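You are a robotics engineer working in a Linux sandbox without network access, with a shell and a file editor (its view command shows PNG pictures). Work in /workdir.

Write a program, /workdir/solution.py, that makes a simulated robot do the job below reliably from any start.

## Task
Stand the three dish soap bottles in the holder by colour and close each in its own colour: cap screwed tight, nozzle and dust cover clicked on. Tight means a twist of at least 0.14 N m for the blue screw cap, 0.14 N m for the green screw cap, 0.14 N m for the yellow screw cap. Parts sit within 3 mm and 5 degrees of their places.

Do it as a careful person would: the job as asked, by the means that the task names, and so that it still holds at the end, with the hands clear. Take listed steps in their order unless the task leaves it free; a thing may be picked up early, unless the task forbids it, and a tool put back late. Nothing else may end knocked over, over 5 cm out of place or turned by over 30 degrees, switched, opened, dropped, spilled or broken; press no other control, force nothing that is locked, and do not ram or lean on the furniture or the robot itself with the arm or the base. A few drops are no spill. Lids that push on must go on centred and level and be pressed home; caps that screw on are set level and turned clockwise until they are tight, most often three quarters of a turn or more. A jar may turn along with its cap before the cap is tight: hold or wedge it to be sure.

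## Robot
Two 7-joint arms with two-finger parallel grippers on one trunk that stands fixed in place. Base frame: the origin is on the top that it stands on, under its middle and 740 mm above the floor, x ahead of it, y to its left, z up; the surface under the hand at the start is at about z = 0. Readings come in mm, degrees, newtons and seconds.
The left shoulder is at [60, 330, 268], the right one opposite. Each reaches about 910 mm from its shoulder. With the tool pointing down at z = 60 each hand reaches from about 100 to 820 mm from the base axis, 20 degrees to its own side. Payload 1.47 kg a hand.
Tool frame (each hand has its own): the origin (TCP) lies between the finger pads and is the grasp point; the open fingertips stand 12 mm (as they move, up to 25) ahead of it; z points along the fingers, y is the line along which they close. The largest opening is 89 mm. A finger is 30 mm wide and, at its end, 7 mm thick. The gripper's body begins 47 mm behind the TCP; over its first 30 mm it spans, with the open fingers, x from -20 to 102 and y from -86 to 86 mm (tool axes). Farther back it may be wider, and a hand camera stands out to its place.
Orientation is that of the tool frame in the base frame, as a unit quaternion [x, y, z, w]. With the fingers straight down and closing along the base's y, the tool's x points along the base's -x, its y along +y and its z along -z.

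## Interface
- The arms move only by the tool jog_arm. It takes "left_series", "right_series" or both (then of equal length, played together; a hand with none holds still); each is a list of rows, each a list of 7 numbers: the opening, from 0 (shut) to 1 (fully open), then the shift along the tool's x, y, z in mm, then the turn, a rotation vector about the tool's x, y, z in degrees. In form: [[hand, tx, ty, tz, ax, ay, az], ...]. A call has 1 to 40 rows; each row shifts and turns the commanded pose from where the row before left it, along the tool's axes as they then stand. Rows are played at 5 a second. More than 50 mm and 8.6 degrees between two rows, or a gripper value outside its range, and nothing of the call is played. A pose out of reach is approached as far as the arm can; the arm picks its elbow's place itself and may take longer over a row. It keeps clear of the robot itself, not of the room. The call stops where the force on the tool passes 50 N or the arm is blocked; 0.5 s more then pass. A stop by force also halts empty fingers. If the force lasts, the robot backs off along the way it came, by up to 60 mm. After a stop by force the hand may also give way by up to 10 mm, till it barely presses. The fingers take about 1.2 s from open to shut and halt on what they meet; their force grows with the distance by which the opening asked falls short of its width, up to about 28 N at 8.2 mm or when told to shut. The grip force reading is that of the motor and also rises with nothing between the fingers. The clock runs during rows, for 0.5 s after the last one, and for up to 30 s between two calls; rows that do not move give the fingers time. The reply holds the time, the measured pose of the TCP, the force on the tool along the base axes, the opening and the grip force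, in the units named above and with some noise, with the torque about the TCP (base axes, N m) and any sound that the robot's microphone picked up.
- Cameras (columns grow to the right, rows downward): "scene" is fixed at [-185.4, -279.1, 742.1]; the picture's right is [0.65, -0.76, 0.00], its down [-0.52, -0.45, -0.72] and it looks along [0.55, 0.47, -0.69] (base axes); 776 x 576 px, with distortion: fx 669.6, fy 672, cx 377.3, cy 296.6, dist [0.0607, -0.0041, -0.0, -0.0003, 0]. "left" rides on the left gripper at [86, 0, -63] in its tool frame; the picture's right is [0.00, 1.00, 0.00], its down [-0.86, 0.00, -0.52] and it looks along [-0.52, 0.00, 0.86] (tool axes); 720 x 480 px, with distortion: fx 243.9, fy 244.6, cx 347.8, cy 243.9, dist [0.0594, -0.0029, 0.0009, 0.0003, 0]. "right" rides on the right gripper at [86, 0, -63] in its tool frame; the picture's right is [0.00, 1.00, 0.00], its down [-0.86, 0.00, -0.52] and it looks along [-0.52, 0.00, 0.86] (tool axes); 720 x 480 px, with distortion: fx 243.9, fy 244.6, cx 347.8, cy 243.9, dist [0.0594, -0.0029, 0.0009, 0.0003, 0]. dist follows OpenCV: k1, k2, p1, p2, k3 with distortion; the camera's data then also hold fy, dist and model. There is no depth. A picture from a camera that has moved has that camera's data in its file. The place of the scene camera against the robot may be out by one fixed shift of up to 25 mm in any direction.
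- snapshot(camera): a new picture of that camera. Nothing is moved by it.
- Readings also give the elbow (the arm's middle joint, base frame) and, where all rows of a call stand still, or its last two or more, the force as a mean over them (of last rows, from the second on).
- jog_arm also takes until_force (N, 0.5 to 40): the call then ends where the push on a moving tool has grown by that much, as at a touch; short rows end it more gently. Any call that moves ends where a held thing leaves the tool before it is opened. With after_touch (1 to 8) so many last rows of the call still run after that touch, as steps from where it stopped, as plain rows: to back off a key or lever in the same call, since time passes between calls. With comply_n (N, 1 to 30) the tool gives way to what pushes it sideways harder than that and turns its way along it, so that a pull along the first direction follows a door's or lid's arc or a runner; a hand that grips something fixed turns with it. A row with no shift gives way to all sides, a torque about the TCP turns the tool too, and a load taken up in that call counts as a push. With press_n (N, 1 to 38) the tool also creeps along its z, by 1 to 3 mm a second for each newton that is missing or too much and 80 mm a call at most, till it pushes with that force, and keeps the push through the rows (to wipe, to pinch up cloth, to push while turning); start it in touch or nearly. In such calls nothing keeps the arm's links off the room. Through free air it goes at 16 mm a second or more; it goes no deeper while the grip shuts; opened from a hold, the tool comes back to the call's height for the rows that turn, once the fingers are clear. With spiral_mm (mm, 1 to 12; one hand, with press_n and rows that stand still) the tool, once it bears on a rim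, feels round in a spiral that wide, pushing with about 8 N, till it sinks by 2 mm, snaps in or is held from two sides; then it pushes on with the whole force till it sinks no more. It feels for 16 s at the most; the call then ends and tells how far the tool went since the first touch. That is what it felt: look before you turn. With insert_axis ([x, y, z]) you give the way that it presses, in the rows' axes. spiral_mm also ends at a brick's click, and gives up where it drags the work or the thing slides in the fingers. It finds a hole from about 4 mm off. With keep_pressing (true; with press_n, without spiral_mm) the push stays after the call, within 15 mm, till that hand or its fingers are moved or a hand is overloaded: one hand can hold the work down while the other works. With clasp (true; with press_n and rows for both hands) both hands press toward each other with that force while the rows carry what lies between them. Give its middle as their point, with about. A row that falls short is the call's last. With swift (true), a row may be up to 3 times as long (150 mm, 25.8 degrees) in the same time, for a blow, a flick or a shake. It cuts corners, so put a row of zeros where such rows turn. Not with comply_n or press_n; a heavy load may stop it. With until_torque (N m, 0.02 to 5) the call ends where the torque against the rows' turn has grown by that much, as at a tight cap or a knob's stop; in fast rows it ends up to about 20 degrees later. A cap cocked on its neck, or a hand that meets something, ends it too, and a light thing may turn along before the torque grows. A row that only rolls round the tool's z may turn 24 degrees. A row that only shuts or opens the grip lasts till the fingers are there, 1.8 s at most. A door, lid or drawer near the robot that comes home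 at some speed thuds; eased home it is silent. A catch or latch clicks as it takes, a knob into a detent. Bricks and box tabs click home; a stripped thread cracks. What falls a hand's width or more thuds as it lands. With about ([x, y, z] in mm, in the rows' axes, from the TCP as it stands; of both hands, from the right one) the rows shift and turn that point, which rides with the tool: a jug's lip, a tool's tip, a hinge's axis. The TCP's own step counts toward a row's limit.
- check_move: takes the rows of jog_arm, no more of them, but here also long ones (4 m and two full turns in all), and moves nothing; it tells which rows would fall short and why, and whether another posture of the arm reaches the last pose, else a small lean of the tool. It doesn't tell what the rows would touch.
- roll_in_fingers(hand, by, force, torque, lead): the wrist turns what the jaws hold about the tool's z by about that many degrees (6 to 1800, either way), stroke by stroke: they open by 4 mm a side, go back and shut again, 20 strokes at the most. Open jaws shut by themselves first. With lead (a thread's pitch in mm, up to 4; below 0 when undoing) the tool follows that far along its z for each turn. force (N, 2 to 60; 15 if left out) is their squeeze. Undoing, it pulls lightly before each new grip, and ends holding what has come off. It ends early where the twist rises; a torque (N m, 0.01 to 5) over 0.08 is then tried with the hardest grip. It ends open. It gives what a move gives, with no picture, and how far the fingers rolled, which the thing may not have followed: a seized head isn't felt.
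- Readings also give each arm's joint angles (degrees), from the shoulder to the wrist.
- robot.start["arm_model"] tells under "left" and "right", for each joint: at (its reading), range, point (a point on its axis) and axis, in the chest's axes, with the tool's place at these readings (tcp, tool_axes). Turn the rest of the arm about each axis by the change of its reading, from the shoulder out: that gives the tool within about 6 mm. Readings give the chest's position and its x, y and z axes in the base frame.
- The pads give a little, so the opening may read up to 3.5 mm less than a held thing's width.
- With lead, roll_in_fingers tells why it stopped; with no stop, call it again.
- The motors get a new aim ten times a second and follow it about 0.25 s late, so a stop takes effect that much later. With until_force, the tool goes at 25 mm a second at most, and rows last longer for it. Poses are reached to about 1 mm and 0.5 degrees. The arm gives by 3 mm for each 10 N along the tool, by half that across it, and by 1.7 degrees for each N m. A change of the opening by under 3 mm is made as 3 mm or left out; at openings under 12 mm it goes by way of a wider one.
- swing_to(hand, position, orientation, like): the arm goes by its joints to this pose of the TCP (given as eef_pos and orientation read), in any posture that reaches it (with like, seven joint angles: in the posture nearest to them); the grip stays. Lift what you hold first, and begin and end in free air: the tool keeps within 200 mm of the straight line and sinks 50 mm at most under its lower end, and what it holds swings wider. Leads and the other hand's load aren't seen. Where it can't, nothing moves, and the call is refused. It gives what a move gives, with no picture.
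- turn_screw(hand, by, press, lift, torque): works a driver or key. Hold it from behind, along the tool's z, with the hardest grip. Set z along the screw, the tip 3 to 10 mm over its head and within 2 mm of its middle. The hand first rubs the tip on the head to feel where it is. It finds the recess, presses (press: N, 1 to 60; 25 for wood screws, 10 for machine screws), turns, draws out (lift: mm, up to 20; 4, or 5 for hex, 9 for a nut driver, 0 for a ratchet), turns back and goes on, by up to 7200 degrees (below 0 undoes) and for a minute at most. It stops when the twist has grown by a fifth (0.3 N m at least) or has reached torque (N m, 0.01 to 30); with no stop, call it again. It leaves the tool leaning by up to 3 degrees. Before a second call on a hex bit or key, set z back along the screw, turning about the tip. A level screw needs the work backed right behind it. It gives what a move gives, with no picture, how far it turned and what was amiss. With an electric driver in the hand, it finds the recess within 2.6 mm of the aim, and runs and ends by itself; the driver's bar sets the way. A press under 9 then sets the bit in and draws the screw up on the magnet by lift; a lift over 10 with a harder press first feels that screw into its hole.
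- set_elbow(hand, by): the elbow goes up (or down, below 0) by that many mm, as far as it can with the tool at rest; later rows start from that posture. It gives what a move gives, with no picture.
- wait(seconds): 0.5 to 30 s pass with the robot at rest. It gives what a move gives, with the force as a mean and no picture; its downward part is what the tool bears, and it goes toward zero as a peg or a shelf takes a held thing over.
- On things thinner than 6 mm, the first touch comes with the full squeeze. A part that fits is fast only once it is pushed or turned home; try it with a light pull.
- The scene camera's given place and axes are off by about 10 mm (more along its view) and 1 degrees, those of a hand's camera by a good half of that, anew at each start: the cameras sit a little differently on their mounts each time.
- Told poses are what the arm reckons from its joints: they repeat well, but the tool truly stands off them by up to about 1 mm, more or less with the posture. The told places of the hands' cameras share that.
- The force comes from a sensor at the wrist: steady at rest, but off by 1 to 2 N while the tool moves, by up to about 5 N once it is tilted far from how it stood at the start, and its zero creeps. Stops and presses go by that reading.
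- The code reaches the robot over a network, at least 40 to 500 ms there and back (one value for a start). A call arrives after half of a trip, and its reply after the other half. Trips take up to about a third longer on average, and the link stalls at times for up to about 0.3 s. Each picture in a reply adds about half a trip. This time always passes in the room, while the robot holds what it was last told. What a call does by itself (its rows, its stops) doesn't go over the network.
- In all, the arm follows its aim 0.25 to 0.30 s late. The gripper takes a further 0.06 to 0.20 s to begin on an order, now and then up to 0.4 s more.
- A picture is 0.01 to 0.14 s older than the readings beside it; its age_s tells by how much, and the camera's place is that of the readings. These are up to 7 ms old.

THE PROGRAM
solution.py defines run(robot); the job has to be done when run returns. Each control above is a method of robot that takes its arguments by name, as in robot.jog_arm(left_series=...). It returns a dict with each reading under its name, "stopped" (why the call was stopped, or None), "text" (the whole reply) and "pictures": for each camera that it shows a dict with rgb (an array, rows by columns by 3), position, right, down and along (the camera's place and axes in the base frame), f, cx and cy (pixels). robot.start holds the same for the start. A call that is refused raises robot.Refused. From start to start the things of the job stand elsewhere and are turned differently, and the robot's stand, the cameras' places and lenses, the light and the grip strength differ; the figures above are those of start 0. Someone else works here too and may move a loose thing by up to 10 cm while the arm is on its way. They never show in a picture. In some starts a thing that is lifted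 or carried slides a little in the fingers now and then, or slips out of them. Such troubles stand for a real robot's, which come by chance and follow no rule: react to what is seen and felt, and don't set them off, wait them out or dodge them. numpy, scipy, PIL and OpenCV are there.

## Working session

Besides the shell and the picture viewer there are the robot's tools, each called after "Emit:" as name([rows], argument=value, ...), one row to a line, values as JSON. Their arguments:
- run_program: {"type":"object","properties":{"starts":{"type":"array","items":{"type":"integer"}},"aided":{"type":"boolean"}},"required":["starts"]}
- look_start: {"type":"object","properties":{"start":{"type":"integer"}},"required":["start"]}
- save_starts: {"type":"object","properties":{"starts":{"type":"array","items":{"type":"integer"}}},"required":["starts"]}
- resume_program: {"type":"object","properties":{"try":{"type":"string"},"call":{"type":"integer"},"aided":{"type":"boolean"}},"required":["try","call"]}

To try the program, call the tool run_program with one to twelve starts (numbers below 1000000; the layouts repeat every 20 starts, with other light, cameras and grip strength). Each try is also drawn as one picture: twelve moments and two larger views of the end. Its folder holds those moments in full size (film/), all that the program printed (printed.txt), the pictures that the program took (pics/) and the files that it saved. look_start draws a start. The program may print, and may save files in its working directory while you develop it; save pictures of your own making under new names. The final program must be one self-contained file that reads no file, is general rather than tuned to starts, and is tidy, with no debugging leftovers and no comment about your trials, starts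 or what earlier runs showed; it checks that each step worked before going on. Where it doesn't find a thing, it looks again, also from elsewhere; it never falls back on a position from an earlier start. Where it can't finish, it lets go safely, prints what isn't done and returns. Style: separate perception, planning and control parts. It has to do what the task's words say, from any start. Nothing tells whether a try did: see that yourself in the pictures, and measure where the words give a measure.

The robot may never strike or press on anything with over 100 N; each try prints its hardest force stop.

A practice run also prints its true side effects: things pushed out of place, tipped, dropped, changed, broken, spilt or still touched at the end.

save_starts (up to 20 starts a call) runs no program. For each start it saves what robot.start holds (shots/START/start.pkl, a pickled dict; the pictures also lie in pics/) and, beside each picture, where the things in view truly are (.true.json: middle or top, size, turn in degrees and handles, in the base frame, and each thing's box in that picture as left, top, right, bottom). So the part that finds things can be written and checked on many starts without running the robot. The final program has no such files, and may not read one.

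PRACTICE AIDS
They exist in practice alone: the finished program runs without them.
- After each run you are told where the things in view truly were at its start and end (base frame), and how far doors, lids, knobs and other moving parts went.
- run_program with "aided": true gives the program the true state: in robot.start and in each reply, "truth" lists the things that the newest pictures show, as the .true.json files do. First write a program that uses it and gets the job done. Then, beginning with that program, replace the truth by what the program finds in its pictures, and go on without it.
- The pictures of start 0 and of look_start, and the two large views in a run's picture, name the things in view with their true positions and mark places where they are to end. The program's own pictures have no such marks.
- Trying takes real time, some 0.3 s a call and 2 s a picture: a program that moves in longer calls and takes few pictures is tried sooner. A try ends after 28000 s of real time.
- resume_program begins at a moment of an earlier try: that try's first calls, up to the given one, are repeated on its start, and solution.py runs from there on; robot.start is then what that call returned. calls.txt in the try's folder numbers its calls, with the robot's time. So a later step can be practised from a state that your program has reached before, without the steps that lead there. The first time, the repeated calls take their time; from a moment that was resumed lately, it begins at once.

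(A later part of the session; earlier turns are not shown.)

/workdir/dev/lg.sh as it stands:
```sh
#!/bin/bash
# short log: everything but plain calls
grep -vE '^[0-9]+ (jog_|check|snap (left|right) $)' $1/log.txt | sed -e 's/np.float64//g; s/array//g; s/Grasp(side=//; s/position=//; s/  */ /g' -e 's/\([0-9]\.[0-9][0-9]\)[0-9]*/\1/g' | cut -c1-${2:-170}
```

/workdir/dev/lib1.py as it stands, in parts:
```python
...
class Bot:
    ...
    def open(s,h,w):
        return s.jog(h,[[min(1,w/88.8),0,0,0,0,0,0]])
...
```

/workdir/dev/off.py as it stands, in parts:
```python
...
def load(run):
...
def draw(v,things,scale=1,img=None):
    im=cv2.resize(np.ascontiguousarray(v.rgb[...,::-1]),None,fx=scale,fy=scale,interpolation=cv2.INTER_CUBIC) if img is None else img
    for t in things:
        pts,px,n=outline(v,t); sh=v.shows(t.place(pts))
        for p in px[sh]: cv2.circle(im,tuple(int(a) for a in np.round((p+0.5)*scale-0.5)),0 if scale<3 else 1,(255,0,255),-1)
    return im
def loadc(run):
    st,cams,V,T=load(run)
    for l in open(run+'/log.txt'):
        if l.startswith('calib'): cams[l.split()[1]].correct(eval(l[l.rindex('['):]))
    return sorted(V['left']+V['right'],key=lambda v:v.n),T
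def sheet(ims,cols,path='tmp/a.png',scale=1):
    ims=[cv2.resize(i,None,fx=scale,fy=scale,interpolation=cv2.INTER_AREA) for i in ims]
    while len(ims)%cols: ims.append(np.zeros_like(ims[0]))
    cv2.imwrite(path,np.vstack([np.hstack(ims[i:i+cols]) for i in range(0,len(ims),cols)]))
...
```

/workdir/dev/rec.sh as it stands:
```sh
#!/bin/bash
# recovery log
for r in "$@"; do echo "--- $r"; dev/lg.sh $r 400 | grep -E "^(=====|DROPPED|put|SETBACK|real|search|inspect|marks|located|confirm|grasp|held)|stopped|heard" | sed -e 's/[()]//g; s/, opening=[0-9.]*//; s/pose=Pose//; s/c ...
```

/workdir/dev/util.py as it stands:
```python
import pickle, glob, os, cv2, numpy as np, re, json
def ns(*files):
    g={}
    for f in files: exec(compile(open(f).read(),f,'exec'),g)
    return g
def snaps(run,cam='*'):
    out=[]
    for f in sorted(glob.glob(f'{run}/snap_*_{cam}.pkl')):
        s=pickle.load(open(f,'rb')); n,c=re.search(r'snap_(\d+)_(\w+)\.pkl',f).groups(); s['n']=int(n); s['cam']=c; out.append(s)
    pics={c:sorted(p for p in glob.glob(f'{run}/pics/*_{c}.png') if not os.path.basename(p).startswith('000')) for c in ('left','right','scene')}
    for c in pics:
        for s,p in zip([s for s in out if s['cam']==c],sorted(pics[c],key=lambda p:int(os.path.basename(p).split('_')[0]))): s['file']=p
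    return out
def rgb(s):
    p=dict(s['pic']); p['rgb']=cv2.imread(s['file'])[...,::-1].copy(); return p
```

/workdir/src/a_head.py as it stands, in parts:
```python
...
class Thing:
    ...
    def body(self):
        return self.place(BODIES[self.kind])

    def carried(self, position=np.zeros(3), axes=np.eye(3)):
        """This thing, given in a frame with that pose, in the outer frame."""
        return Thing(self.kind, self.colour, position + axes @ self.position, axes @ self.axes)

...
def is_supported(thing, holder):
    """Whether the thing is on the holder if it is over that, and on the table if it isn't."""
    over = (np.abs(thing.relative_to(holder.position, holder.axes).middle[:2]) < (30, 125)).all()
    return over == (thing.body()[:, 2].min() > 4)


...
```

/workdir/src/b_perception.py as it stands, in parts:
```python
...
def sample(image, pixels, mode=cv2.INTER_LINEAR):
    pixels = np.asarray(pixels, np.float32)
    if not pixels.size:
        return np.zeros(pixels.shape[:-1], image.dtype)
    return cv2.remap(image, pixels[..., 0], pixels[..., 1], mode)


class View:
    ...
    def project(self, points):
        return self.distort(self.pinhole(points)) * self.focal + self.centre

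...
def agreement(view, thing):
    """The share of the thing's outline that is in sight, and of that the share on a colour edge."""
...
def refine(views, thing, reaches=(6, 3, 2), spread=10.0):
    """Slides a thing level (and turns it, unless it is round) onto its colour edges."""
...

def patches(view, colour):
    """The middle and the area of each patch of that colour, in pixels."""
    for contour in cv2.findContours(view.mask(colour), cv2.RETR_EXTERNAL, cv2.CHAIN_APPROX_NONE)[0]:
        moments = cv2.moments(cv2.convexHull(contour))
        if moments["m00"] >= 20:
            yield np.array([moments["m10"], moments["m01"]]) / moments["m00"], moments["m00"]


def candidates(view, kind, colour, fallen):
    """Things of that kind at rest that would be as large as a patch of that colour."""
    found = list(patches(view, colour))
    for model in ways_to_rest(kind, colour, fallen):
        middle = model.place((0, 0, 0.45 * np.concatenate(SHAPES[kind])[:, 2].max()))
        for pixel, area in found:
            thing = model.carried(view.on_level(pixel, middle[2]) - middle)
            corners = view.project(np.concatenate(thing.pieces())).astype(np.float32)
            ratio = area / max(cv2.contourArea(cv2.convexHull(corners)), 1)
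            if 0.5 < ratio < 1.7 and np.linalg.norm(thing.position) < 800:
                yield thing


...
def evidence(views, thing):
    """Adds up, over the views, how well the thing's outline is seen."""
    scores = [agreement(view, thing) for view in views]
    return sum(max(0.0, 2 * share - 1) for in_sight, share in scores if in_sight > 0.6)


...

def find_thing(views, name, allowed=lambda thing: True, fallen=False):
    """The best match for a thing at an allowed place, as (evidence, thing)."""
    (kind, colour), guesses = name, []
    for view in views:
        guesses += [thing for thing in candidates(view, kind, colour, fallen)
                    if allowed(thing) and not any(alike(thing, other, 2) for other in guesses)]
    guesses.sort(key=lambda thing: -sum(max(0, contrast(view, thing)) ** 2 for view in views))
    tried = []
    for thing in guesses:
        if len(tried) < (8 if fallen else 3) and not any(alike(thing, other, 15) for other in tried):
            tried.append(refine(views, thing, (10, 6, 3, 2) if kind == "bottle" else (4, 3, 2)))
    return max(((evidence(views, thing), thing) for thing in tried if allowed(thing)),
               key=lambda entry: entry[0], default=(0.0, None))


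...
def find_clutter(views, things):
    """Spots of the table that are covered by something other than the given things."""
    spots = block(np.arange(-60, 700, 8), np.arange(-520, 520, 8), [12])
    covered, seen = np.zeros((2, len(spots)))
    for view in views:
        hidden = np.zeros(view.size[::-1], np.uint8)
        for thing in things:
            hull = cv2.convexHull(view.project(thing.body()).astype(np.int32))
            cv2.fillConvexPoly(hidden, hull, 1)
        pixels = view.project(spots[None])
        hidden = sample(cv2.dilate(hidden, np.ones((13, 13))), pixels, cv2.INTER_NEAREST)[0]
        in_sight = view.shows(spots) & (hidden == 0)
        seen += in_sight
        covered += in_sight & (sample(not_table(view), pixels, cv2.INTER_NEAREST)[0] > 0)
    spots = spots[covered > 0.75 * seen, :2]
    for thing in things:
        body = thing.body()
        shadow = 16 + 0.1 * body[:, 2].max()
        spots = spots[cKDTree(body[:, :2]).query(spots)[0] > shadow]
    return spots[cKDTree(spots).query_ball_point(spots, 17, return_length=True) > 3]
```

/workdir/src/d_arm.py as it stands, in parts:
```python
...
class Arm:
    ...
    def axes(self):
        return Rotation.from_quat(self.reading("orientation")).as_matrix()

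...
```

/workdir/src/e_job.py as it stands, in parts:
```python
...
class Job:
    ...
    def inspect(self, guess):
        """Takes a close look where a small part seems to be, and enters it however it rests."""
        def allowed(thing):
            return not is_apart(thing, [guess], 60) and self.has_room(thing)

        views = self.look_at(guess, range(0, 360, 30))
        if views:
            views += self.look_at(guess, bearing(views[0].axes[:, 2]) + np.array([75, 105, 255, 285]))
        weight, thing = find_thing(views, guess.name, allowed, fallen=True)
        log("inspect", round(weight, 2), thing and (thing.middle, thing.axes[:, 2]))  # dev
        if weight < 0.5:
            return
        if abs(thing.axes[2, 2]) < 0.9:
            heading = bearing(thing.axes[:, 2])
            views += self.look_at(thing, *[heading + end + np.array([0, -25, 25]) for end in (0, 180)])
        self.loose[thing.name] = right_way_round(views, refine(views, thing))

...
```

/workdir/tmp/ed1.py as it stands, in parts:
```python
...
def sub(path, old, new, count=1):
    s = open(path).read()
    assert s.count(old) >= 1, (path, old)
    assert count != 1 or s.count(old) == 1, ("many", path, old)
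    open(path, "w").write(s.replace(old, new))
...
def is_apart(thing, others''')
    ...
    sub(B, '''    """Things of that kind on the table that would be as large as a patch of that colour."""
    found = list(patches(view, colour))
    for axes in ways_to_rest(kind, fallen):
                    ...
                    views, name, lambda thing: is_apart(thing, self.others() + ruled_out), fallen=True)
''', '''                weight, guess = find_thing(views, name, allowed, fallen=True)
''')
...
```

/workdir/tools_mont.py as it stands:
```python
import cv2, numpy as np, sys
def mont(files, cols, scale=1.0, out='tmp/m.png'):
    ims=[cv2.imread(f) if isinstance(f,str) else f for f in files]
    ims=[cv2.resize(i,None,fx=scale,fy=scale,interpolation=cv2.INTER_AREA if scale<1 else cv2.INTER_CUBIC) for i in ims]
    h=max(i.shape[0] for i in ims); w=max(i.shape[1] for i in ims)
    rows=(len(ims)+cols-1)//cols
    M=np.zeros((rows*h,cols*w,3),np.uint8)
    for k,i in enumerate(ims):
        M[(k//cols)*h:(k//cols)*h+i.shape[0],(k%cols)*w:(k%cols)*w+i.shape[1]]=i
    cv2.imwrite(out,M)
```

View /workdir/runs/037_start13/film.png

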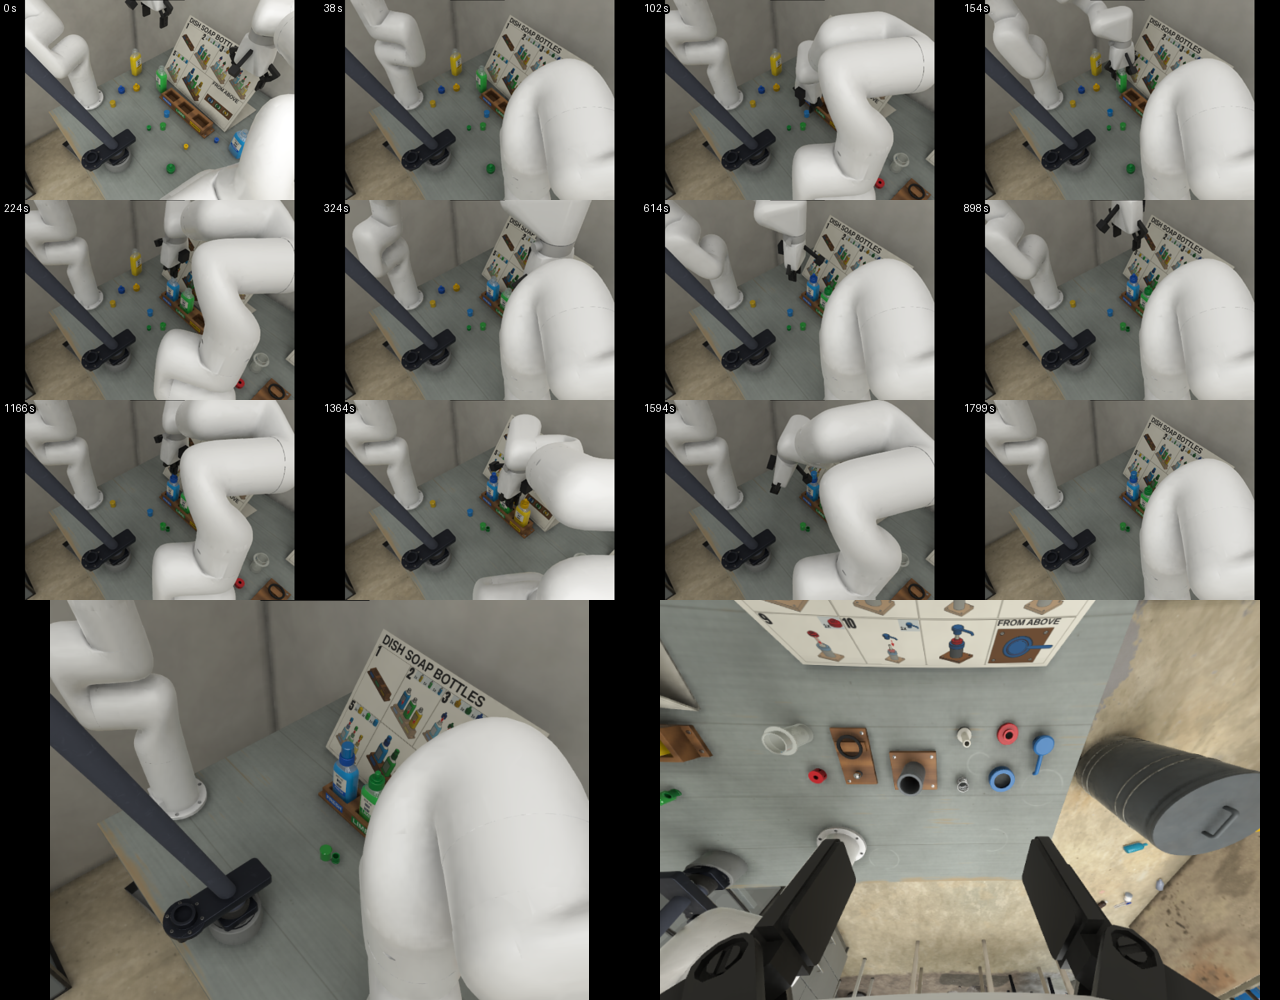

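```bash
cd /workdir && W=150 dev/rec.sh runs/037_start13 | awk '/===== green nozzle/{f=1} /===== .*cover/{f=0} f' | head -50; cat runs/037_start13/printed.txt | tail; awk 'length > 100 {print FNR": "$0}' solution.py
```

```text
===== green nozzle
grasp 'left', [168.8, 33.8, 28.7], y130, l0, gap 26.62, c 0.73
confirm nozzle green sight 1.00 share 1.00 [168.8 33.8 8.5] [ 0.6 -0.8 0. ] turned 0.0
confirm nozzle green sight 1.00 share 0.83 [169.4 33. 8.5] [ 0.4 -0.1 0. ] turned 0.0
held [ 0.4 0. 29.1] 16.93 16.6
DROPPED 'nozzle', 'green' row 28 of 39 [286.9 0.1 217.5]
SETBACK green nozzle it slipped out of the fingers
===== green nozzle
search 1.67 [225.2, -20.2, 8.5], [0., 0., 1.]
grasp 'left', [206.5, -52.6, 73.5], y60, l0, gap 32.00, c 3.80
grasp 'left', [297.3, -89.4, 198.5], y136.14, l0, gap 24.00, c 13.08
inspect 0.0 None
search 0.92 [581.2, 202.2, 8.5], [-0.1, 1. , 0. ]
search 0.92 [581.2, 202.2, 8.5], [-0.1, 1. , 0. ]
search 0.58 [524.7, 53.1, 8.5], [ 1. , -0.1, 0. ]
search 0.53 [ 564.8, -147.7, 8.5], [0., 0., 1.]
SETBACK green nozzle it is nowhere in sight
===== blue nozzle
located 'nozzle', 'blue' [ 336.9 -175.9 8.5] tilt 0 dir 0 true [337.0, -176.0, 9.0], 0, 81.0
grasp 'right', [ 336.9, -175.9, 28.7], y90, l0, gap 13.90, c 18.85
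confirm nozzle blue sight 1.00 share 1.00 [ 336.9 -175.9 8.5] [-0.1 1.4 0. ] turned 0.0
confirm nozzle blue sight 1.00 share 0.89 [ 336.8 -174.5 8.5] [-0.2 -0.1 0. ] turned 0.0
held [ 0.4 0. 28.2] 17.04 16.6
DROPPED 'nozzle', 'blue' row 4 of 72 [ 336.3 -174.3 101.5]
SETBACK blue nozzle it slipped out of the fingers
===== blue nozzle
search 2.29 [ 338.1, -190.1, 8.5], [-0.1, 1. , 0. ]
grasp 'right', [ 278.1, -190.1, 118.5], y0, l0, gap 36.64, c 8.42
grasp 'right', [ 379.1, -329.1, 288.5], y106.41, l0, gap 100.0, c 14.48
inspect 1.78 [ 338.3, -190.5, 8.5], [-0.1, 1. , 0. ]
grasp 'right', [ 415.7, -313.1, 288.5], y122.27, l0, gap 100.0, c 14.36
grasp 'right', [ 284.8, -105.9, 198.5], y302.27, l0, gap 20.71, c 10.28
marks [13. 10.]
marks [58.]
located 'nozzle', 'blue' [ 338. -189.8 8.5] tilt 90 dir -84 true [339.0, -191.0, 9.0], 88, 13.0
grasp 'right', [ 339.3, -201.7, 27.7], y96.42, l0, gap 38.38, c 68.08
confirm nozzle blue sight 1.00 share 0.96 [ 338. -189.8 8.5] [0.4 0.8 0. ] turned 1.5
held [-20.7 0. 19.2] 17.02 17.0
putting 0 cost 53
put Pose[227.5, 160. , 30.1], y180, l66.0 strain 1
grasp 'right', [202.6, 160.2, 76.2], y0, l0, gap 39.69, c 5.67
grasp 'right', [249. , 196.7, 76.2], y256.34, l0, gap 45.48, c 6.08
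inspect 2.0 [232.9, 161.8, 8.5], [0., 0., 1.]
marks []
marks [8. 7.]
grasp 'right', [232.9, 161.8, 28.7], y230, l0, gap 35.62, c 1.55
confirm nozzle blue sight 1.00 share 0.96 [232.9 161.8 8.5] [-0.6 -0. 0. ] turned 0.0
confirm nozzle blue sight 1.00 share 0.81 [232.3 161.7 8.5] [0.1 0.2 0. ] turned 0.0
held [-0.1 0. 28.7] 16.96 16.6
===== yellow nozzle
yellow screw cap: the fingers met something
yellow screw cap: the fingers met something
green nozzle: it slipped out of the fingers
green nozzle: it is nowhere in sight
blue nozzle: it slipped out of the fingers
yellow nozzle: it slipped out of the fingers
yellow nozzle: the fingers met something
blue dust cover: it slipped out of the fingers
yellow dust cover: it slipped out of the fingers
Not done: green nozzle, green dust cover
70: # and "grip" that at which the pads hold it. "play" is how much wider the fingers open for it, "seat"
71: # the height of its foot when fitted, "settles" the tilt from which it drops onto its foot, and "lies"
104: # What tells the ends of a part apart: the shade in an open foot, or the white label under a bottle's
105: # neck. "faces" holds the points and the outward normal of each patch, "least" the least strength that
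354:     return points, pixels, right_normals(view.project(thing.place(points + tangents / 1e3)) - pixels)
372:     best = np.arange(len(pixels)), np.argmax(here * valid * (1 - np.abs(steps) / (2 * reach + 4)), 1)
538:     shares = [share for in_sight, share in (agreement(view, seen) for view in views) if in_sight > 0.6]
551:         if len(tried) < (8 if fallen else 3) and not any(alike(thing, other, 15) for other in tried):
589:                 amounts[colour, place] += sample(view.mask(colour), view.project(label[None])).mean()
783:     """Ways to take a thing, as (pose, opening, cost); all but the straight ones serve to move it."""
820:     """Poses from which the camera looks aslant at a small thing; those cost least that show it whole."""
826:         ways.append((pose, FULL_OPENING, height / 20 + max(0, PARTS[thing.kind].width / 2 + 6 - gap)))
914:     """Ways up from a pose: straight, or first a step aside, should the robot's body be in the way."""
940:     heights = np.maximum(cv2.dilate(known, margin), (depths > 0) * np.minimum(105 + 5 * depths, 280))
969:         route = [first, staging(turned._replace(position=entry)), goal._replace(position=corner), goal]
983:     cost = (np.abs(np.linalg.norm(spots[:, :2] - near[:2], axis=1) - 70) + 20 * np.maximum(0, 50 - room)
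1014:         for grasp in places_to_put_down(side, start, held, lean, others, clutter)[:24 if tilt else 12]:
1016:             way = way_over(side, start, [staging(start), above], held, heights)[1][:-1] + [grasp.pose]
1151:         """Goes by the joints to a pose in the clear, with the elbow up; this also renews the aim."""
1157:                                    position=pose.position.tolist(), orientation=orientation.tolist())
1362:             views += self.look_at(guess, bearing(views[0].axes[:, 2]) + np.array([75, 105, 255, 285]))
1368:             views += self.look_at(thing, *[heading + end + np.array([0, -25, 25]) for end in (0, 180)])
1431:         offset, straight = grasp.pose.position - thing.position, is_straight(in_hand(thing, grasp.pose))
1500:         """Carries the held part over its place; that of a push fit is set to where the cap is seen."""
1556:         pose = pinching(thing.place((0, 0, part.grip)), thing.yaw + 180 * (arm.sign < 0), 0, part.width)
```

```bash
cd /workdir && cat dev/debug.py dev/resume_job.py dev/mk.sh; cat tmp/ed1.py | head -20; ls dev tmp | head -100
```

```text
# ------------------------------- development harness -------------------------------
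import pickle, time, traceback, builtins
_run = run
_LOG = open("log.txt", "w")
def log(*a):
    if a[0] in ("search", "inspect"): SPY.searching = True
    builtins.print(*a, file=_LOG); _LOG.flush()
np.set_printoptions(precision=1, suppress=True, linewidth=220)
class _Spy:
    def __init__(s, robot):
        s._r = robot; s.start = robot.start; s.Refused = robot.Refused; s.n = 0; s.last = robot.start; s.truth = {}; s.where = {}; s.where_all = {}; s.searching = False
        if not {"left", "right"} <= set(robot.start.get("pictures") or {}):
            s.start = dict(robot.start); s.start["pictures"] = {c: robot.snapshot(camera=c)["pictures"][c] for c in SIDES}
            s.start.setdefault("arm_model", {c: {"point": [[60.0, 330.0 * SIDES[c], 0]]} for c in SIDES})
        pickle.dump(dict(s.start), open("start.pkl", "wb"))
    def __getattr__(s, name):
        def f(**k):
            r = getattr(s._r, name)(**k); s.n += 1
            if r.get("truth"): s.truth = {t["name"]: t for t in r["truth"]}
            if name == "snapshot":
                s.where_all.update({t["name"]: t for t in r.get("truth") or []})
                c = k["camera"]; pic = dict(r["pictures"][c]); pic.pop("rgb")
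                pickle.dump({"pic": pic, "state": {a: b for a, b in s.last.items() if a not in ("pictures", "truth")}, "truth": r.get("truth")}, open(f"snap_{s.n:03d}_{c}.pkl", "wb"))
                log(s.n, "snap", c, [(t["name"], t["centre"], t["tilt"]) for t in r.get("truth") or [] if t["name"] in s.where and t["name"] != "leaflet" and (np.abs(np.subtract(t["centre"], s.where[t["name"]])).max() > 1.5)] or "")
                s.where.update({t["name"]: t["centre"] for t in r.get("truth") or []}); return r
            h = k.get("hand") or ("left" if "left_series" in k else "right")
            extra = [l.split("; the commanded pose")[0][:300] for l in r["text"].split("\n") if not l.startswith(("left_", "right_", "chest", "t:", "left joints", "right joints"))]
            if name == "check_move":
                log(s.n, "check", h[0], extra); return r
            s.last = r
            R = Rotation.from_quat(r[h + "_orientation"]).as_matrix()
            log(s.n, name[:4], h[0], r["t"], {a: b for a, b in k.items() if "series" not in a and a not in ("hand", "like", "orientation")} or "", r[h + "_eef_pos"], "yaw%.1f" % np.degrees(np.arctan2(-R[0, 1], R[1, 1])), "F", r[h + "_force"], "Tz", r[h + "_torque"][2], "w", r[h + "_gripper_width"], r[h + "_finger_force"], "q", [round(a) for a in r[h + "_joint angles"]], extra or "")
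            return r
        return f
SPY = None
_SEEN = set()
def log_truth(t):
    if id(t) in _SEEN or not SPY.searching: return
    _SEEN.add(id(t)); SPY.searching = False
    r = SPY.where_all.get(t.colour + " " + {"bottle": "dish soap bottle"}.get(t.kind, PARTS[t.kind].name))
    log("located", t.name, t.middle, "tilt %.0f dir %.0f" % (arccos(t.axes[2, 2]), bearing(t.axes[:, 2])), "true", r and (r["centre"], r["tilt"], r["yaw"]))
def _flat(t): return (t.kind, t.colour, t.position, t.axes)
def save_job(j):
    d = {k: {n: _flat(t) for n, t in getattr(j, k).items()} for k in ("holders", "loose", "fitted")}
    d.update(pockets=j.pockets, clutter=j.clutter, parked=j.parked, errors={s: a.camera.error for s, a in j.arms.items()}, aims={s: tuple(a.aim) for s, a in j.arms.items()})
    pickle.dump(d, open(f"job_{SPY.n:03d}.pkl", "wb"))
def load_job(robot, path):
    j = Job(robot); d = pickle.load(open(path, "rb"))
    for k in ("holders", "loose", "fitted"): setattr(j, k, {n: Thing(*t) for n, t in d[k].items()})
    j.pockets, j.clutter, j.parked = d["pockets"], d["clutter"], d["parked"]
    for s, a in j.arms.items(): a.camera.correct(d["errors"][s]); a.aim = Pose(*d["aims"][s])
    return j
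def run(robot):
    global SPY
    SPY = _Spy(robot); t0 = time.time()
    try: _run(SPY)
    except Exception:
        log(traceback.format_exc()); raise
    finally: log("real time", round(time.time() - t0), "cpu", round(time.process_time()))


# resume from the job state saved at this call of an earlier run, and do the step begun there
import glob, re
def run(robot):
    t = robot.start["t"]; found = []
    for path in glob.glob("/workdir/runs/*/job_*.pkl"):
        d, n = path.rsplit("/", 1)[0], int(path[-7:-4])
        try: lines = open(d + "/log.txt").read().split("\n")
        except OSError: continue
        k = max([i for i, l in enumerate(lines) if re.match(r"%d (jog_|swin|roll) " % n, l)] or [-1])
        if k >= 0 and abs(float(lines[k].split()[3]) - t) < 0.06:
            found.append((path, next(l for l in lines[k:] if l.startswith("====="))[6:]))
    path, label = sorted(found)[-1]; log("resumed", found)
    job = load_job(robot, path); colour, name = label.split(" ", 1)
    kind = next(k for k in PARTS if PARTS[k].name == name)
    job.attempt(label, job.install, (kind, colour))
    job.withdraw()
#!/bin/bash
cd /workdir; cat src/[a-e]_*.py "$@" dev/debug.py > solution.py; python3 -m py_compile solution.py
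import re
def sub(path, old, new, count=1):
    s = open(path).read()
    assert s.count(old) >= 1, (path, old)
    assert count != 1 or s.count(old) == 1, ("many", path, old)
    open(path, "w").write(s.replace(old, new))
A,B,C,D,E = ["src/%s.py" % n for n in ("a_head","b_perception","c_planning","d_arm","e_job")]
if __name__ == "__main__":
    sub(A, "WRIST_BLOCKS = [((-38, 38), (-52, 52), (-150, -77)), ((-46, 46), (-46, 46), (-330, -150)),",
           "WRIST_BLOCKS = [((-49, 49), (-52, 52), (-150, -77)), ((-46, 46), (-46, 46), (-330, -150)),")
    sub(A, "POCKET_PITCH = 84.5\n", "POCKET_PITCH, HOLDER_HEIGHT = 84.5, 40\n")
    sub(A, '''def is_apart(thing, others''', '''def is_supported(thing, holder):
    """Whether the thing is on the holder if it is over that, and on the table if it isn't."""
    over = (np.abs(thing.relative_to(holder.position, holder.axes).middle[:2]) < (30, 125)).all()
    return over == (thing.body()[:, 2].min() > 4)


def is_apart(thing, others''')
    sub(B, '''def ways_to_rest(kind, fallen):
    """The axes with which a thing can stand, and if it may have fallen, lie on the table."""
dev:
ba.py
bdrop_job.py
cam.py
core.py
debug.py
drop_job.py
hover_job.py
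lay_job.py
lg.sh
lib0.py
lib1.py
lying.py
mid_job.py
mk.sh
near.py
near_job.py
off.py
plan_sim.py
reach_job.py
rec.sh
resume_job.py
stats.sh
survey_job.py
t1.py
t2.py
t3.py
taps.sh
tip_job.py
util.py

tmp:
a.png
b.png
c_start0.png
c_start1.png
c_start12.png
c_start17.png
c_start2.png
ed1.py
ed10.py
ed11.py
ed2.py
ed3.py
ed4.py
ed5.py
ed6.py
ed7.py
ed8.py
ed9.py
m.png
m0.png
m1.png
m2.png
o0
o1
post.py
ps1.txt
ps2.txt
src_before_low
src_before_posture
t.py
t2.py
t3.py
t4.py
t5.py
t6.py
t7.py
t8.py
v1.py
v2.py
```

```bash
cd /workdir && cat dev/off.py; cat tmp/v2.py; cat tmp/t8.py | head -40
```

```text
import os
os.environ['OMP_NUM_THREADS']='1'; os.environ['OPENBLAS_NUM_THREADS']='1'
import sys; sys.path.insert(0,'/workdir'); sys.path.insert(0,'/workdir/dev')
from util import *
from tools_mont import mont
import time
globals().update({k:v for k,v in ns(*sorted(glob.glob('/workdir/src/[a-d]*.py'))).items() if not k.startswith('__')})
np.set_printoptions(precision=2,suppress=True,linewidth=200)
KN={'dish soap bottle':'bottle','screw cap':'cap','nozzle':'nozzle','dust cover':'cover'}
def truth_of(lst):
    T={}
    for t in lst or []:
        c,_,k=t['name'].partition(' ')
        if k in KN: T[KN[k],c]=t
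    return T
def load(run):
    st=pickle.load(open(run+'/start.pkl','rb')); cams={}; V={'left':[],'right':[]}; T=truth_of(st.get('truth'))
    for s in V:
        cams[s]=Camera(st['pictures'][s],np.array(st[s+'_eef_pos']),Rotation.from_quat(st[s+'_orientation']).as_matrix())
    for s in snaps(run):
        if s['cam']=='scene': continue
        v=View(rgb(s),cams[s['cam']],s['state'][s['cam']+'_gripper_width']); v.n=s['n']; v.truth=truth_of(s['truth']); v.side=s['cam']; V[s['cam']].append(v)
        for k,t in v.truth.items(): T.setdefault(k,t)
    return st,cams,V,T
def draw(v,things,scale=1,img=None):
    im=cv2.resize(np.ascontiguousarray(v.rgb[...,::-1]),None,fx=scale,fy=scale,interpolation=cv2.INTER_CUBIC) if img is None else img
    for t in things:
        pts,px,n=outline(v,t); sh=v.shows(t.place(pts))
        for p in px[sh]: cv2.circle(im,tuple(int(a) for a in np.round((p+0.5)*scale-0.5)),0 if scale<3 else 1,(255,0,255),-1)
    return im
def loadc(run):
    st,cams,V,T=load(run)
    for l in open(run+'/log.txt'):
        if l.startswith('calib'): cams[l.split()[1]].correct(eval(l[l.rindex('['):]))
    return sorted(V['left']+V['right'],key=lambda v:v.n),T
def sheet(ims,cols,path='tmp/a.png',scale=1):
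    ims=[cv2.resize(i,None,fx=scale,fy=scale,interpolation=cv2.INTER_AREA) for i in ims]
    while len(ims)%cols: ims.append(np.zeros_like(ims[0]))
    cv2.imwrite(path,np.vstack([np.hstack(ims[i:i+cols]) for i in range(0,len(ims),cols)]))
def label(im,t): cv2.putText(im,str(t),(4,22),0,0.8,(0,0,255),2); return im
log=lambda *a: print('   ',*a)
outline.__globals__['log']=log
import sys; sys.path.insert(0,'/workdir/dev')
from off import *
ims=[]
for a in sys.argv[1:]:
    run,ns_=a.split(':'); V,T=loadc('runs/'+run); ns_=[int(x) for x in ns_.split(',')]
    ims+=[label(np.ascontiguousarray(v.rgb[...,::-1]),run+' %d'%v.n) for v in V if v.n in ns_]
sheet(ims,2)
import sys; sys.path.insert(0,'/workdir/dev')
from off import *
G=outline.__globals__
def world(path):
    d=pickle.load(open(path,'rb')); return {k:{n:Thing(*t) for n,t in d[k].items()} for k in ('holders','loose','fitted')},d['clutter']
for p,name in (('runs/030_start2/job_128.pkl',('bottle','green')),('runs/030_start3/job_247.pkl',('bottle','blue'))):
    w,clutter=world(p); th=w['loose'][name]; loose=[t for n,t in w['loose'].items() if n!=name]; others=[w['holders']['left']]+loose+list(w['fitted'].values())
    ways=ways_to_take(th); print(p,th.middle,th.axes[:,2])
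    for oth in (others,[o for o in others if o not in loose]):
        for g in rank_grasps(ways,oth,clutter)[:8]:
            print('  ',g.side,g.pose.position,round(g.pose.yaw),g.pose.lean,'open %.0f gap %.0f cost %.0f clutter %.0f'%(g.opening,g.clearance,g.cost,clutter_risk(clutter,g.pose,g.opening)), [(o.name,round(hand_gaps(o.body(),g.pose,g.opening).min())) for o in others if hand_gaps(o.body(),g.pose,g.opening).min()<10])
        print()
```

```bash
cd /workdir && cp -r src tmp/src_before_ed12 && cat > tmp/ed12.py <<'EOF'
from ed1 import *
sub(B, '''def patches(view, colour):
    """The middle and the area of each patch of that colour, in pixels."""
    for contour in cv2.findContours(view.mask(colour), cv2.RETR_EXTERNAL, cv2.CHAIN_APPROX_NONE)[0]:
''', '''def hidden_by(view, things, margin):
    """Which pixels these things cover, or come that close to."""
    hidden = np.zeros(view.size[::-1], np.uint8)
    for thing in things:
        cv2.fillConvexPoly(hidden, cv2.convexHull(view.project(thing.body()).astype(np.int32)), 1)
    return cv2.dilate(hidden, np.ones((2 * margin + 1,) * 2))


def patches(view, colour, known):
    """The middle and the area of each patch of that colour that isn't a known thing, in pixels."""
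    mask = view.mask(colour) > hidden_by(view, [k for k in known if k.colour == colour], 1)
    for contour in cv2.findContours(np.uint8(mask), cv2.RETR_EXTERNAL, cv2.CHAIN_APPROX_NONE)[0]:
''')
sub(B, '''def candidates(view, kind, colour, fallen):''', '''def candidates(view, kind, colour, known, fallen):''')
sub(B, '''list(patches(view, colour))''', '''list(patches(view, colour, known))''')
sub(B, '''def find_thing(views, name, allowed=lambda thing: True, fallen=False):''', '''def find_thing(views, name, known=(), allowed=lambda thing: True, fallen=False):''')
sub(B, '''candidates(view, kind, colour, fallen)
                    if''', '''candidates(view, kind, colour, known, fallen)
                    if''')
sub(B, '''        hidden = np.zeros(view.size[::-1], np.uint8)
        for thing in things:
            hull = cv2.convexHull(view.project(thing.body()).astype(np.int32))
            cv2.fillConvexPoly(hidden, hull, 1)
        pixels = view.project(spots[None])
        hidden = sample(cv2.dilate(hidden, np.ones((13, 13))), pixels, cv2.INTER_NEAREST)[0]
''', '''        pixels = view.project(spots[None])
        hidden = sample(hidden_by(view, things, 6), pixels, cv2.INTER_NEAREST)[0]
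''')
sub(E, "find_thing(views, guess.name, allowed, fallen=True)", "find_thing(views, guess.name, self.others(), allowed, fallen=True)")
sub(E, "find_thing(views, name, allowed, fallen=True)", "find_thing(views, name, self.others(), allowed, fallen=True)")
EOF
PYTHONPATH=tmp python3 tmp/ed12.py && cat > tmp/t9.py <<'EOF'
import sys; sys.path.insert(0,'/workdir/dev')
from off import *
def world(path):
    d=pickle.load(open(path,'rb')); return {k:{n:Thing(*t) for n,t in d[k].items()} for k in ('holders','loose','fitted')},d['clutter']
run='runs/037_start13'
V,T=loadc(run); w,_=world(run+'/job_365.pkl')
others=[w['holders']['left']]+list(w['loose'].values())+list(w['fitted'].values())
print([o.name for o in others])
allowed=lambda t: is_supported(t,w['holders']['left']) and is_apart(t,others)
for hi in (375,397,408,419):
    vs=[v for v in V if 365<v.n<hi and v.n not in (378,384)]
    for known in ((),others):
        t0=time.time(); wt,t=find_thing(vs,('nozzle','green'),known,allowed,True); print(hi,len(known),round(wt,2),t and (t.middle,t.axes[:,2]),round(time.time()-t0,1))
print(vs[0].truth.get(('nozzle','green')),vs[0].truth.get(('cover','green')))
EOF
python3 tmp/t9.py
```

```text
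[('holder', 'wood'), ('cover', 'green'), ('nozzle', 'yellow'), ('nozzle', 'blue'), ('cover', 'yellow'), ('cover', 'blue'), ('bottle', 'green'), ('bottle', 'blue'), ('bottle', 'yellow'), ('cap', 'green'), ('cap', 'blue'), ('cap', 'yellow')]
375 0 1.67 (array([225.21, -20.16,   8.5 ]), array([0., 0., 1.])) 0.6
375 12 1.67 (array([225.23, -20.15,   8.5 ]), array([0., 0., 1.])) 0.4
397 0 2.83 (array([224.48, -18.15,   8.5 ]), array([0., 0., 1.])) 0.8
397 12 2.83 (array([224.48, -18.15,   8.5 ]), array([0., 0., 1.])) 0.7
408 0 4.33 (array([224.88, -19.34,   8.5 ]), array([0., 0., 1.])) 1.6
408 12 4.5 (array([224.86, -19.33,   8.5 ]), array([0., 0., 1.])) 1.1
419 0 6.08 (array([224.56, -18.72,   8.5 ]), array([0., 0., 1.])) 1.8
419 12 6.17 (array([224.56, -18.72,   8.5 ]), array([0., 0., 1.])) 1.9
{'name': 'green nozzle', 'centre': [226.0, -19.0, 9.0], 'size': [17.0, 17.0, 17.0], 'yaw': 169.0, 'tilt': 180, 'foot_top_z': [0.0, 17.0]} {'name': 'green dust cover', 'centre': [217.0, 2.0, 13.0], 'size': [26.0, 26.0, 25.0], 'yaw': -10.0, 'tilt': 0, 'foot_top_z': [0.0, 25.0]}
```

```bash
cd /workdir && cat >> tmp/t9.py <<'EOF'
vs=[v for v in V if v.n in (378,384)]
guess=t
al=lambda x: not is_apart(x,[guess],60) and allowed(x)
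for known in ((),others):
    wt,t2=find_thing(vs,('nozzle','green'),known,al,True); print(len(known),round(wt,2),t2 and (t2.middle,t2.axes[:,2]))
print(evidence(vs,refine(vs,guess.carried())),[agreement(v,refine(vs,guess.carried())) for v in vs])
sheet([draw(v,[t2 or guess],2)[:,:] for v in vs],2,scale=0.6)
EOF
python3 tmp/t9.py | tail -4
```

```text
{'name': 'green nozzle', 'centre': [226.0, -19.0, 9.0], 'size': [17.0, 17.0, 17.0], 'yaw': 169.0, 'tilt': 180, 'foot_top_z': [0.0, 17.0]} {'name': 'green dust cover', 'centre': [217.0, 2.0, 13.0], 'size': [26.0, 26.0, 25.0], 'yaw': -10.0, 'tilt': 0, 'foot_top_z': [0.0, 25.0]}
0 0.0 None
12 1.2 (array([224.99, -19.78,   8.5 ]), array([0., 0., 1.]))
1.2000000000000002 [(np.float64(1.0), np.float64(0.8)), (np.float64(1.0), np.float64(0.8))]
```

View /workdir/tmp/a.png

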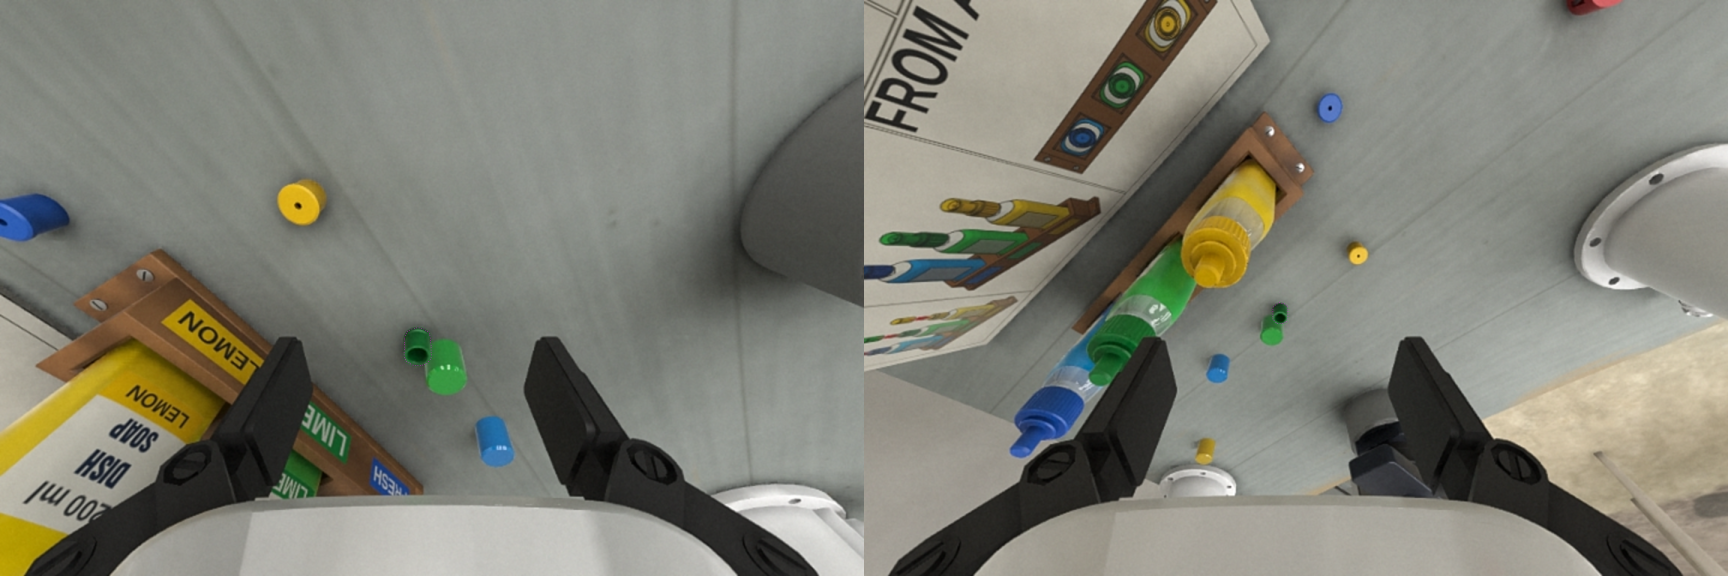

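```bash
cd /workdir && W=170 dev/rec.sh runs/037_start12 | awk '/===== green nozzle/{f=1} /===== (blue|yellow)/{f=0} f' | head -40; W=170 dev/rec.sh runs/037_start17 | awk '/===== yellow nozzle/{f=1} /===== (blue|green)/{f=0} f' | head -50
```

```text
===== green nozzle
grasp 'left', [257.5, 175. , 28.7], y170, l0, gap 20.31, c 1.59
confirm nozzle green sight 1.00 share 1.00 [257.5 175. 8.5] [-0.1 -1.5 0. ] turned 0.0
confirm nozzle green sight 1.00 share 0.76 [257.4 173.5 8.5] [ 0.4 -0.4 0. ] turned 0.0
held [ 0.7 0. 29.1] 17.00 16.8
DROPPED 'nozzle', 'green' row 25 of 38 [310.8 60.9 217.4]
SETBACK green nozzle it slipped out of the fingers
===== green nozzle
search 1.58 [131.3, 324.6, 8.5], [0.1, 1. , 0. ]
grasp 'left', [217.9, 274.6, 198.5], y150, l0, gap 100.0, c 13.00
grasp 'left', [233.5, 427.4, 288.5], y225.16, l0, gap 100.0, c 14.38
inspect 1.44 [130.7, 326.2, 8.5], [0.2, 1. , 0. ]
grasp 'left', [164.9, 185.3, 288.5], y103.64, l0, gap 100.0, c 15.03
grasp 'left', [216.6, 443. , 288.5], y233.64, l0, gap 100.0, c 14.41
marks [25.]
marks [22.]
located 'nozzle', 'green' [130.8 325.5 8.5] tilt 90 dir 90 true [131.0, 326.0, 8.0], 88, 179.0
grasp 'left', [137.1, 325.5, 31.9], y179.52, l-30, gap 35.44, c 531.21
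grasp 'right', [137.1, 325.5, 31.9], y179.52, l-30, gap 35.44, c 762.87
grasp 'left', [141.8, 325.4, 28.3], y359.52, l60, gap 16.73, c 770.22
grasp 'left', [134.1, 325.5, 30.7], y179.52, l-15, gap 44.33, c 794.07
grasp 'right', [134.1, 325.5, 30.7], y179.52, l-15, gap 44.33, c 875.42
grasp 'left', [130.7, 314.5, 28.3], y269.52, l60, gap 58.34, c 972.03
grasp 'left', [130.9, 340.5, 28.3], y89.52, l60, gap 100.0, c 1007.45
grasp 'right', [141.8, 325.4, 28.3], y359.52, l60, gap 16.73, c 1023.65
grasp 'left', [139.7, 325.5, 31.1], y359.52, l45, gap 40.89, c 1027.06
grasp 'left', [130.7, 316.5, 31.1], y269.52, l45, gap 72.24, c 1037.41
grasp 'right', [139.7, 325.5, 31.1], y359.52, l45, gap 40.89, c 1071.52
grasp 'left', [130.8, 325.5, 27.7], y179.52, l0, gap 65.74, c 1080.58
SETBACK green nozzle no hand can get at it
===== green nozzle
grasp 'left', [137.1, 325.5, 31.9], y179.52, l-30, gap 35.44, c 531.21
grasp 'right', [137.1, 325.5, 31.9], y179.52, l-30, gap 35.44, c 762.87
grasp 'left', [141.8, 325.4, 28.3], y359.52, l60, gap 16.73, c 770.22
grasp 'left', [134.1, 325.5, 30.7], y179.52, l-15, gap 44.33, c 794.07
grasp 'right', [134.1, 325.5, 30.7], y179.52, l-15, gap 44.33, c 875.42
grasp 'left', [130.7, 314.5, 28.3], y269.52, l60, gap 58.34, c 972.03
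grasp 'left', [130.9, 340.5, 28.3], y89.52, l60, gap 100.0, c 1007.45
grasp 'right', [141.8, 325.4, 28.3], y359.52, l60, gap 16.73, c 1023.65
grasp 'left', [139.7, 325.5, 31.1], y359.52, l45, gap 40.89, c 1027.06
===== yellow nozzle
grasp 'right', [224.1, -46.8, 28.7], y240, l0, gap 26.39, c 0.62
confirm nozzle yellow sight 1.00 share 0.96 [224.1 -46.8 8.5] [ 0.5 -1.4 0. ] turned 0.0
confirm nozzle yellow sight 1.00 share 0.78 [224.6 -48.3 8.5] [0.3 0.1 0. ] turned 0.0
held [ 0.1 0. 28.5] 17.02 17.1
DROPPED 'nozzle', 'yellow' row 12 of 33 [224.1 -48.4 193.1]
SETBACK yellow nozzle it slipped out of the fingers
===== yellow nozzle
search 1.0 [ 52.2, -19.6, 8.5], [0., 0., 1.]
grasp 'right', [138.8, 30.4, 198.5], y210, l0, gap 100.0, c 9.86
grasp 'right', [124.3, -88.9, 198.5], y136.11, l0, gap 100.0, c 11.33
inspect 2.0 [ 53.8, -20. , 8.5], [0., 0., 1.]
marks []
marks [56. 47.]
located 'nozzle', 'yellow' [ 53.6 -20. 8.5] tilt 180 dir 0 true [53.0, -19.0, 9.0], 180, 1.0
grasp 'right', [ 61.6, -26.7, 31.9], y140.0, l-30, gap 100.0, c 174.92
grasp 'left', [ 58.8, -29. , 31.9], y120.0, l-30, gap 100.0, c 173.82
grasp 'left', [ 63.4, -23.6, 31.9], y160.0, l-30, gap 92.86, c 180.22
grasp 'right', [ 63.9, -23.8, 31.1], y340.0, l45, gap 53.62, c 183.57
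confirm nozzle yellow sight 1.00 share 0.00 [ 53.6 -20. 8.5] [0. 0. 0.] turned 0.0
SETBACK yellow nozzle it isn't where it was
===== yellow nozzle
search 2.0 [ 52.7, -19.7, 8.5], [0., 0., 1.]
grasp 'left', [139.3, -69.7, 198.5], y150, l0, gap 100.0, c 9.94
grasp 'left', [124.6, 49.8, 198.5], y224.01, l0, gap 100.0, c 11.09
inspect 2.0 [ 53.4, -18.9, 8.5], [0., 0., 1.]
marks []
marks [43. 55.]
located 'nozzle', 'yellow' [ 53.2 -18.9 8.5] tilt 180 dir 0 true [53.0, -19.0, 9.0], 180, 1.0
grasp 'left', [ 58.4, -27.8, 31.9], y120.0, l-30, gap 100.0, c 175.21
grasp 'right', [ 61.1, -25.5, 31.9], y140.0, l-30, gap 100.0, c 176.44
grasp 'left', [ 62.9, -22.4, 31.9], y160.0, l-30, gap 93.40, c 181.58
confirm nozzle yellow sight 1.00 share 0.98 [ 53.2 -18.9 8.5] [-1.1 0.6 0. ] turned 0.0
SETBACK yellow nozzle the left arm didn't get through
===== yellow nozzle
grasp 'left', [ 57.3, -27.2, 31.9], y120.0, l-30, gap 100.0, c 176.70
grasp 'left', [ 62.1, -26.6, 28.3], y320.0, l60, gap 51.39, c 194.44
grasp 'left', [ 57.8, -28. , 30.7], y120.0, l-15, gap 100.0, c 195.31
grasp 'left', [ 61.8, -14.7, 31.9], y200.0, l-30, gap 83.74, c 197.81
grasp 'left', [ 62.4, -14.5, 31.1], y20.0, l45, gap 50.52, c 198.41
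grasp 'right', [ 61.8, -14.7, 31.9], y200.0, l-30, gap 83.74, c 197.66
grasp 'left', [ 62.7, -22.1, 30.7], y160.0, l-15, gap 100.0, c 200.46
grasp 'right', [ 62.4, -14.5, 31.1], y20.0, l45, gap 50.52, c 199.00
grasp 'right', [ 62.7, -22.1, 30.7], y160.0, l-15, gap 100.0, c 201.11
confirm nozzle yellow sight 1.00 share 1.00 [ 52.1 -18.2 8.5] [ 0.9 -1.4 0. ] turned 0.0
SETBACK yellow nozzle the right arm didn't get through
===== yellow nozzle
grasp 'left', [ 58.1, -28.6, 31.9], y120.0, l-30, gap 100.0, c 174.73
grasp 'left', [ 62.9, -28. , 28.3], y320.0, l60, gap 50.95, c 192.50
grasp 'left', [ 58.6, -29.4, 30.7], y120.0, l-15, gap 100.0, c 192.76
```

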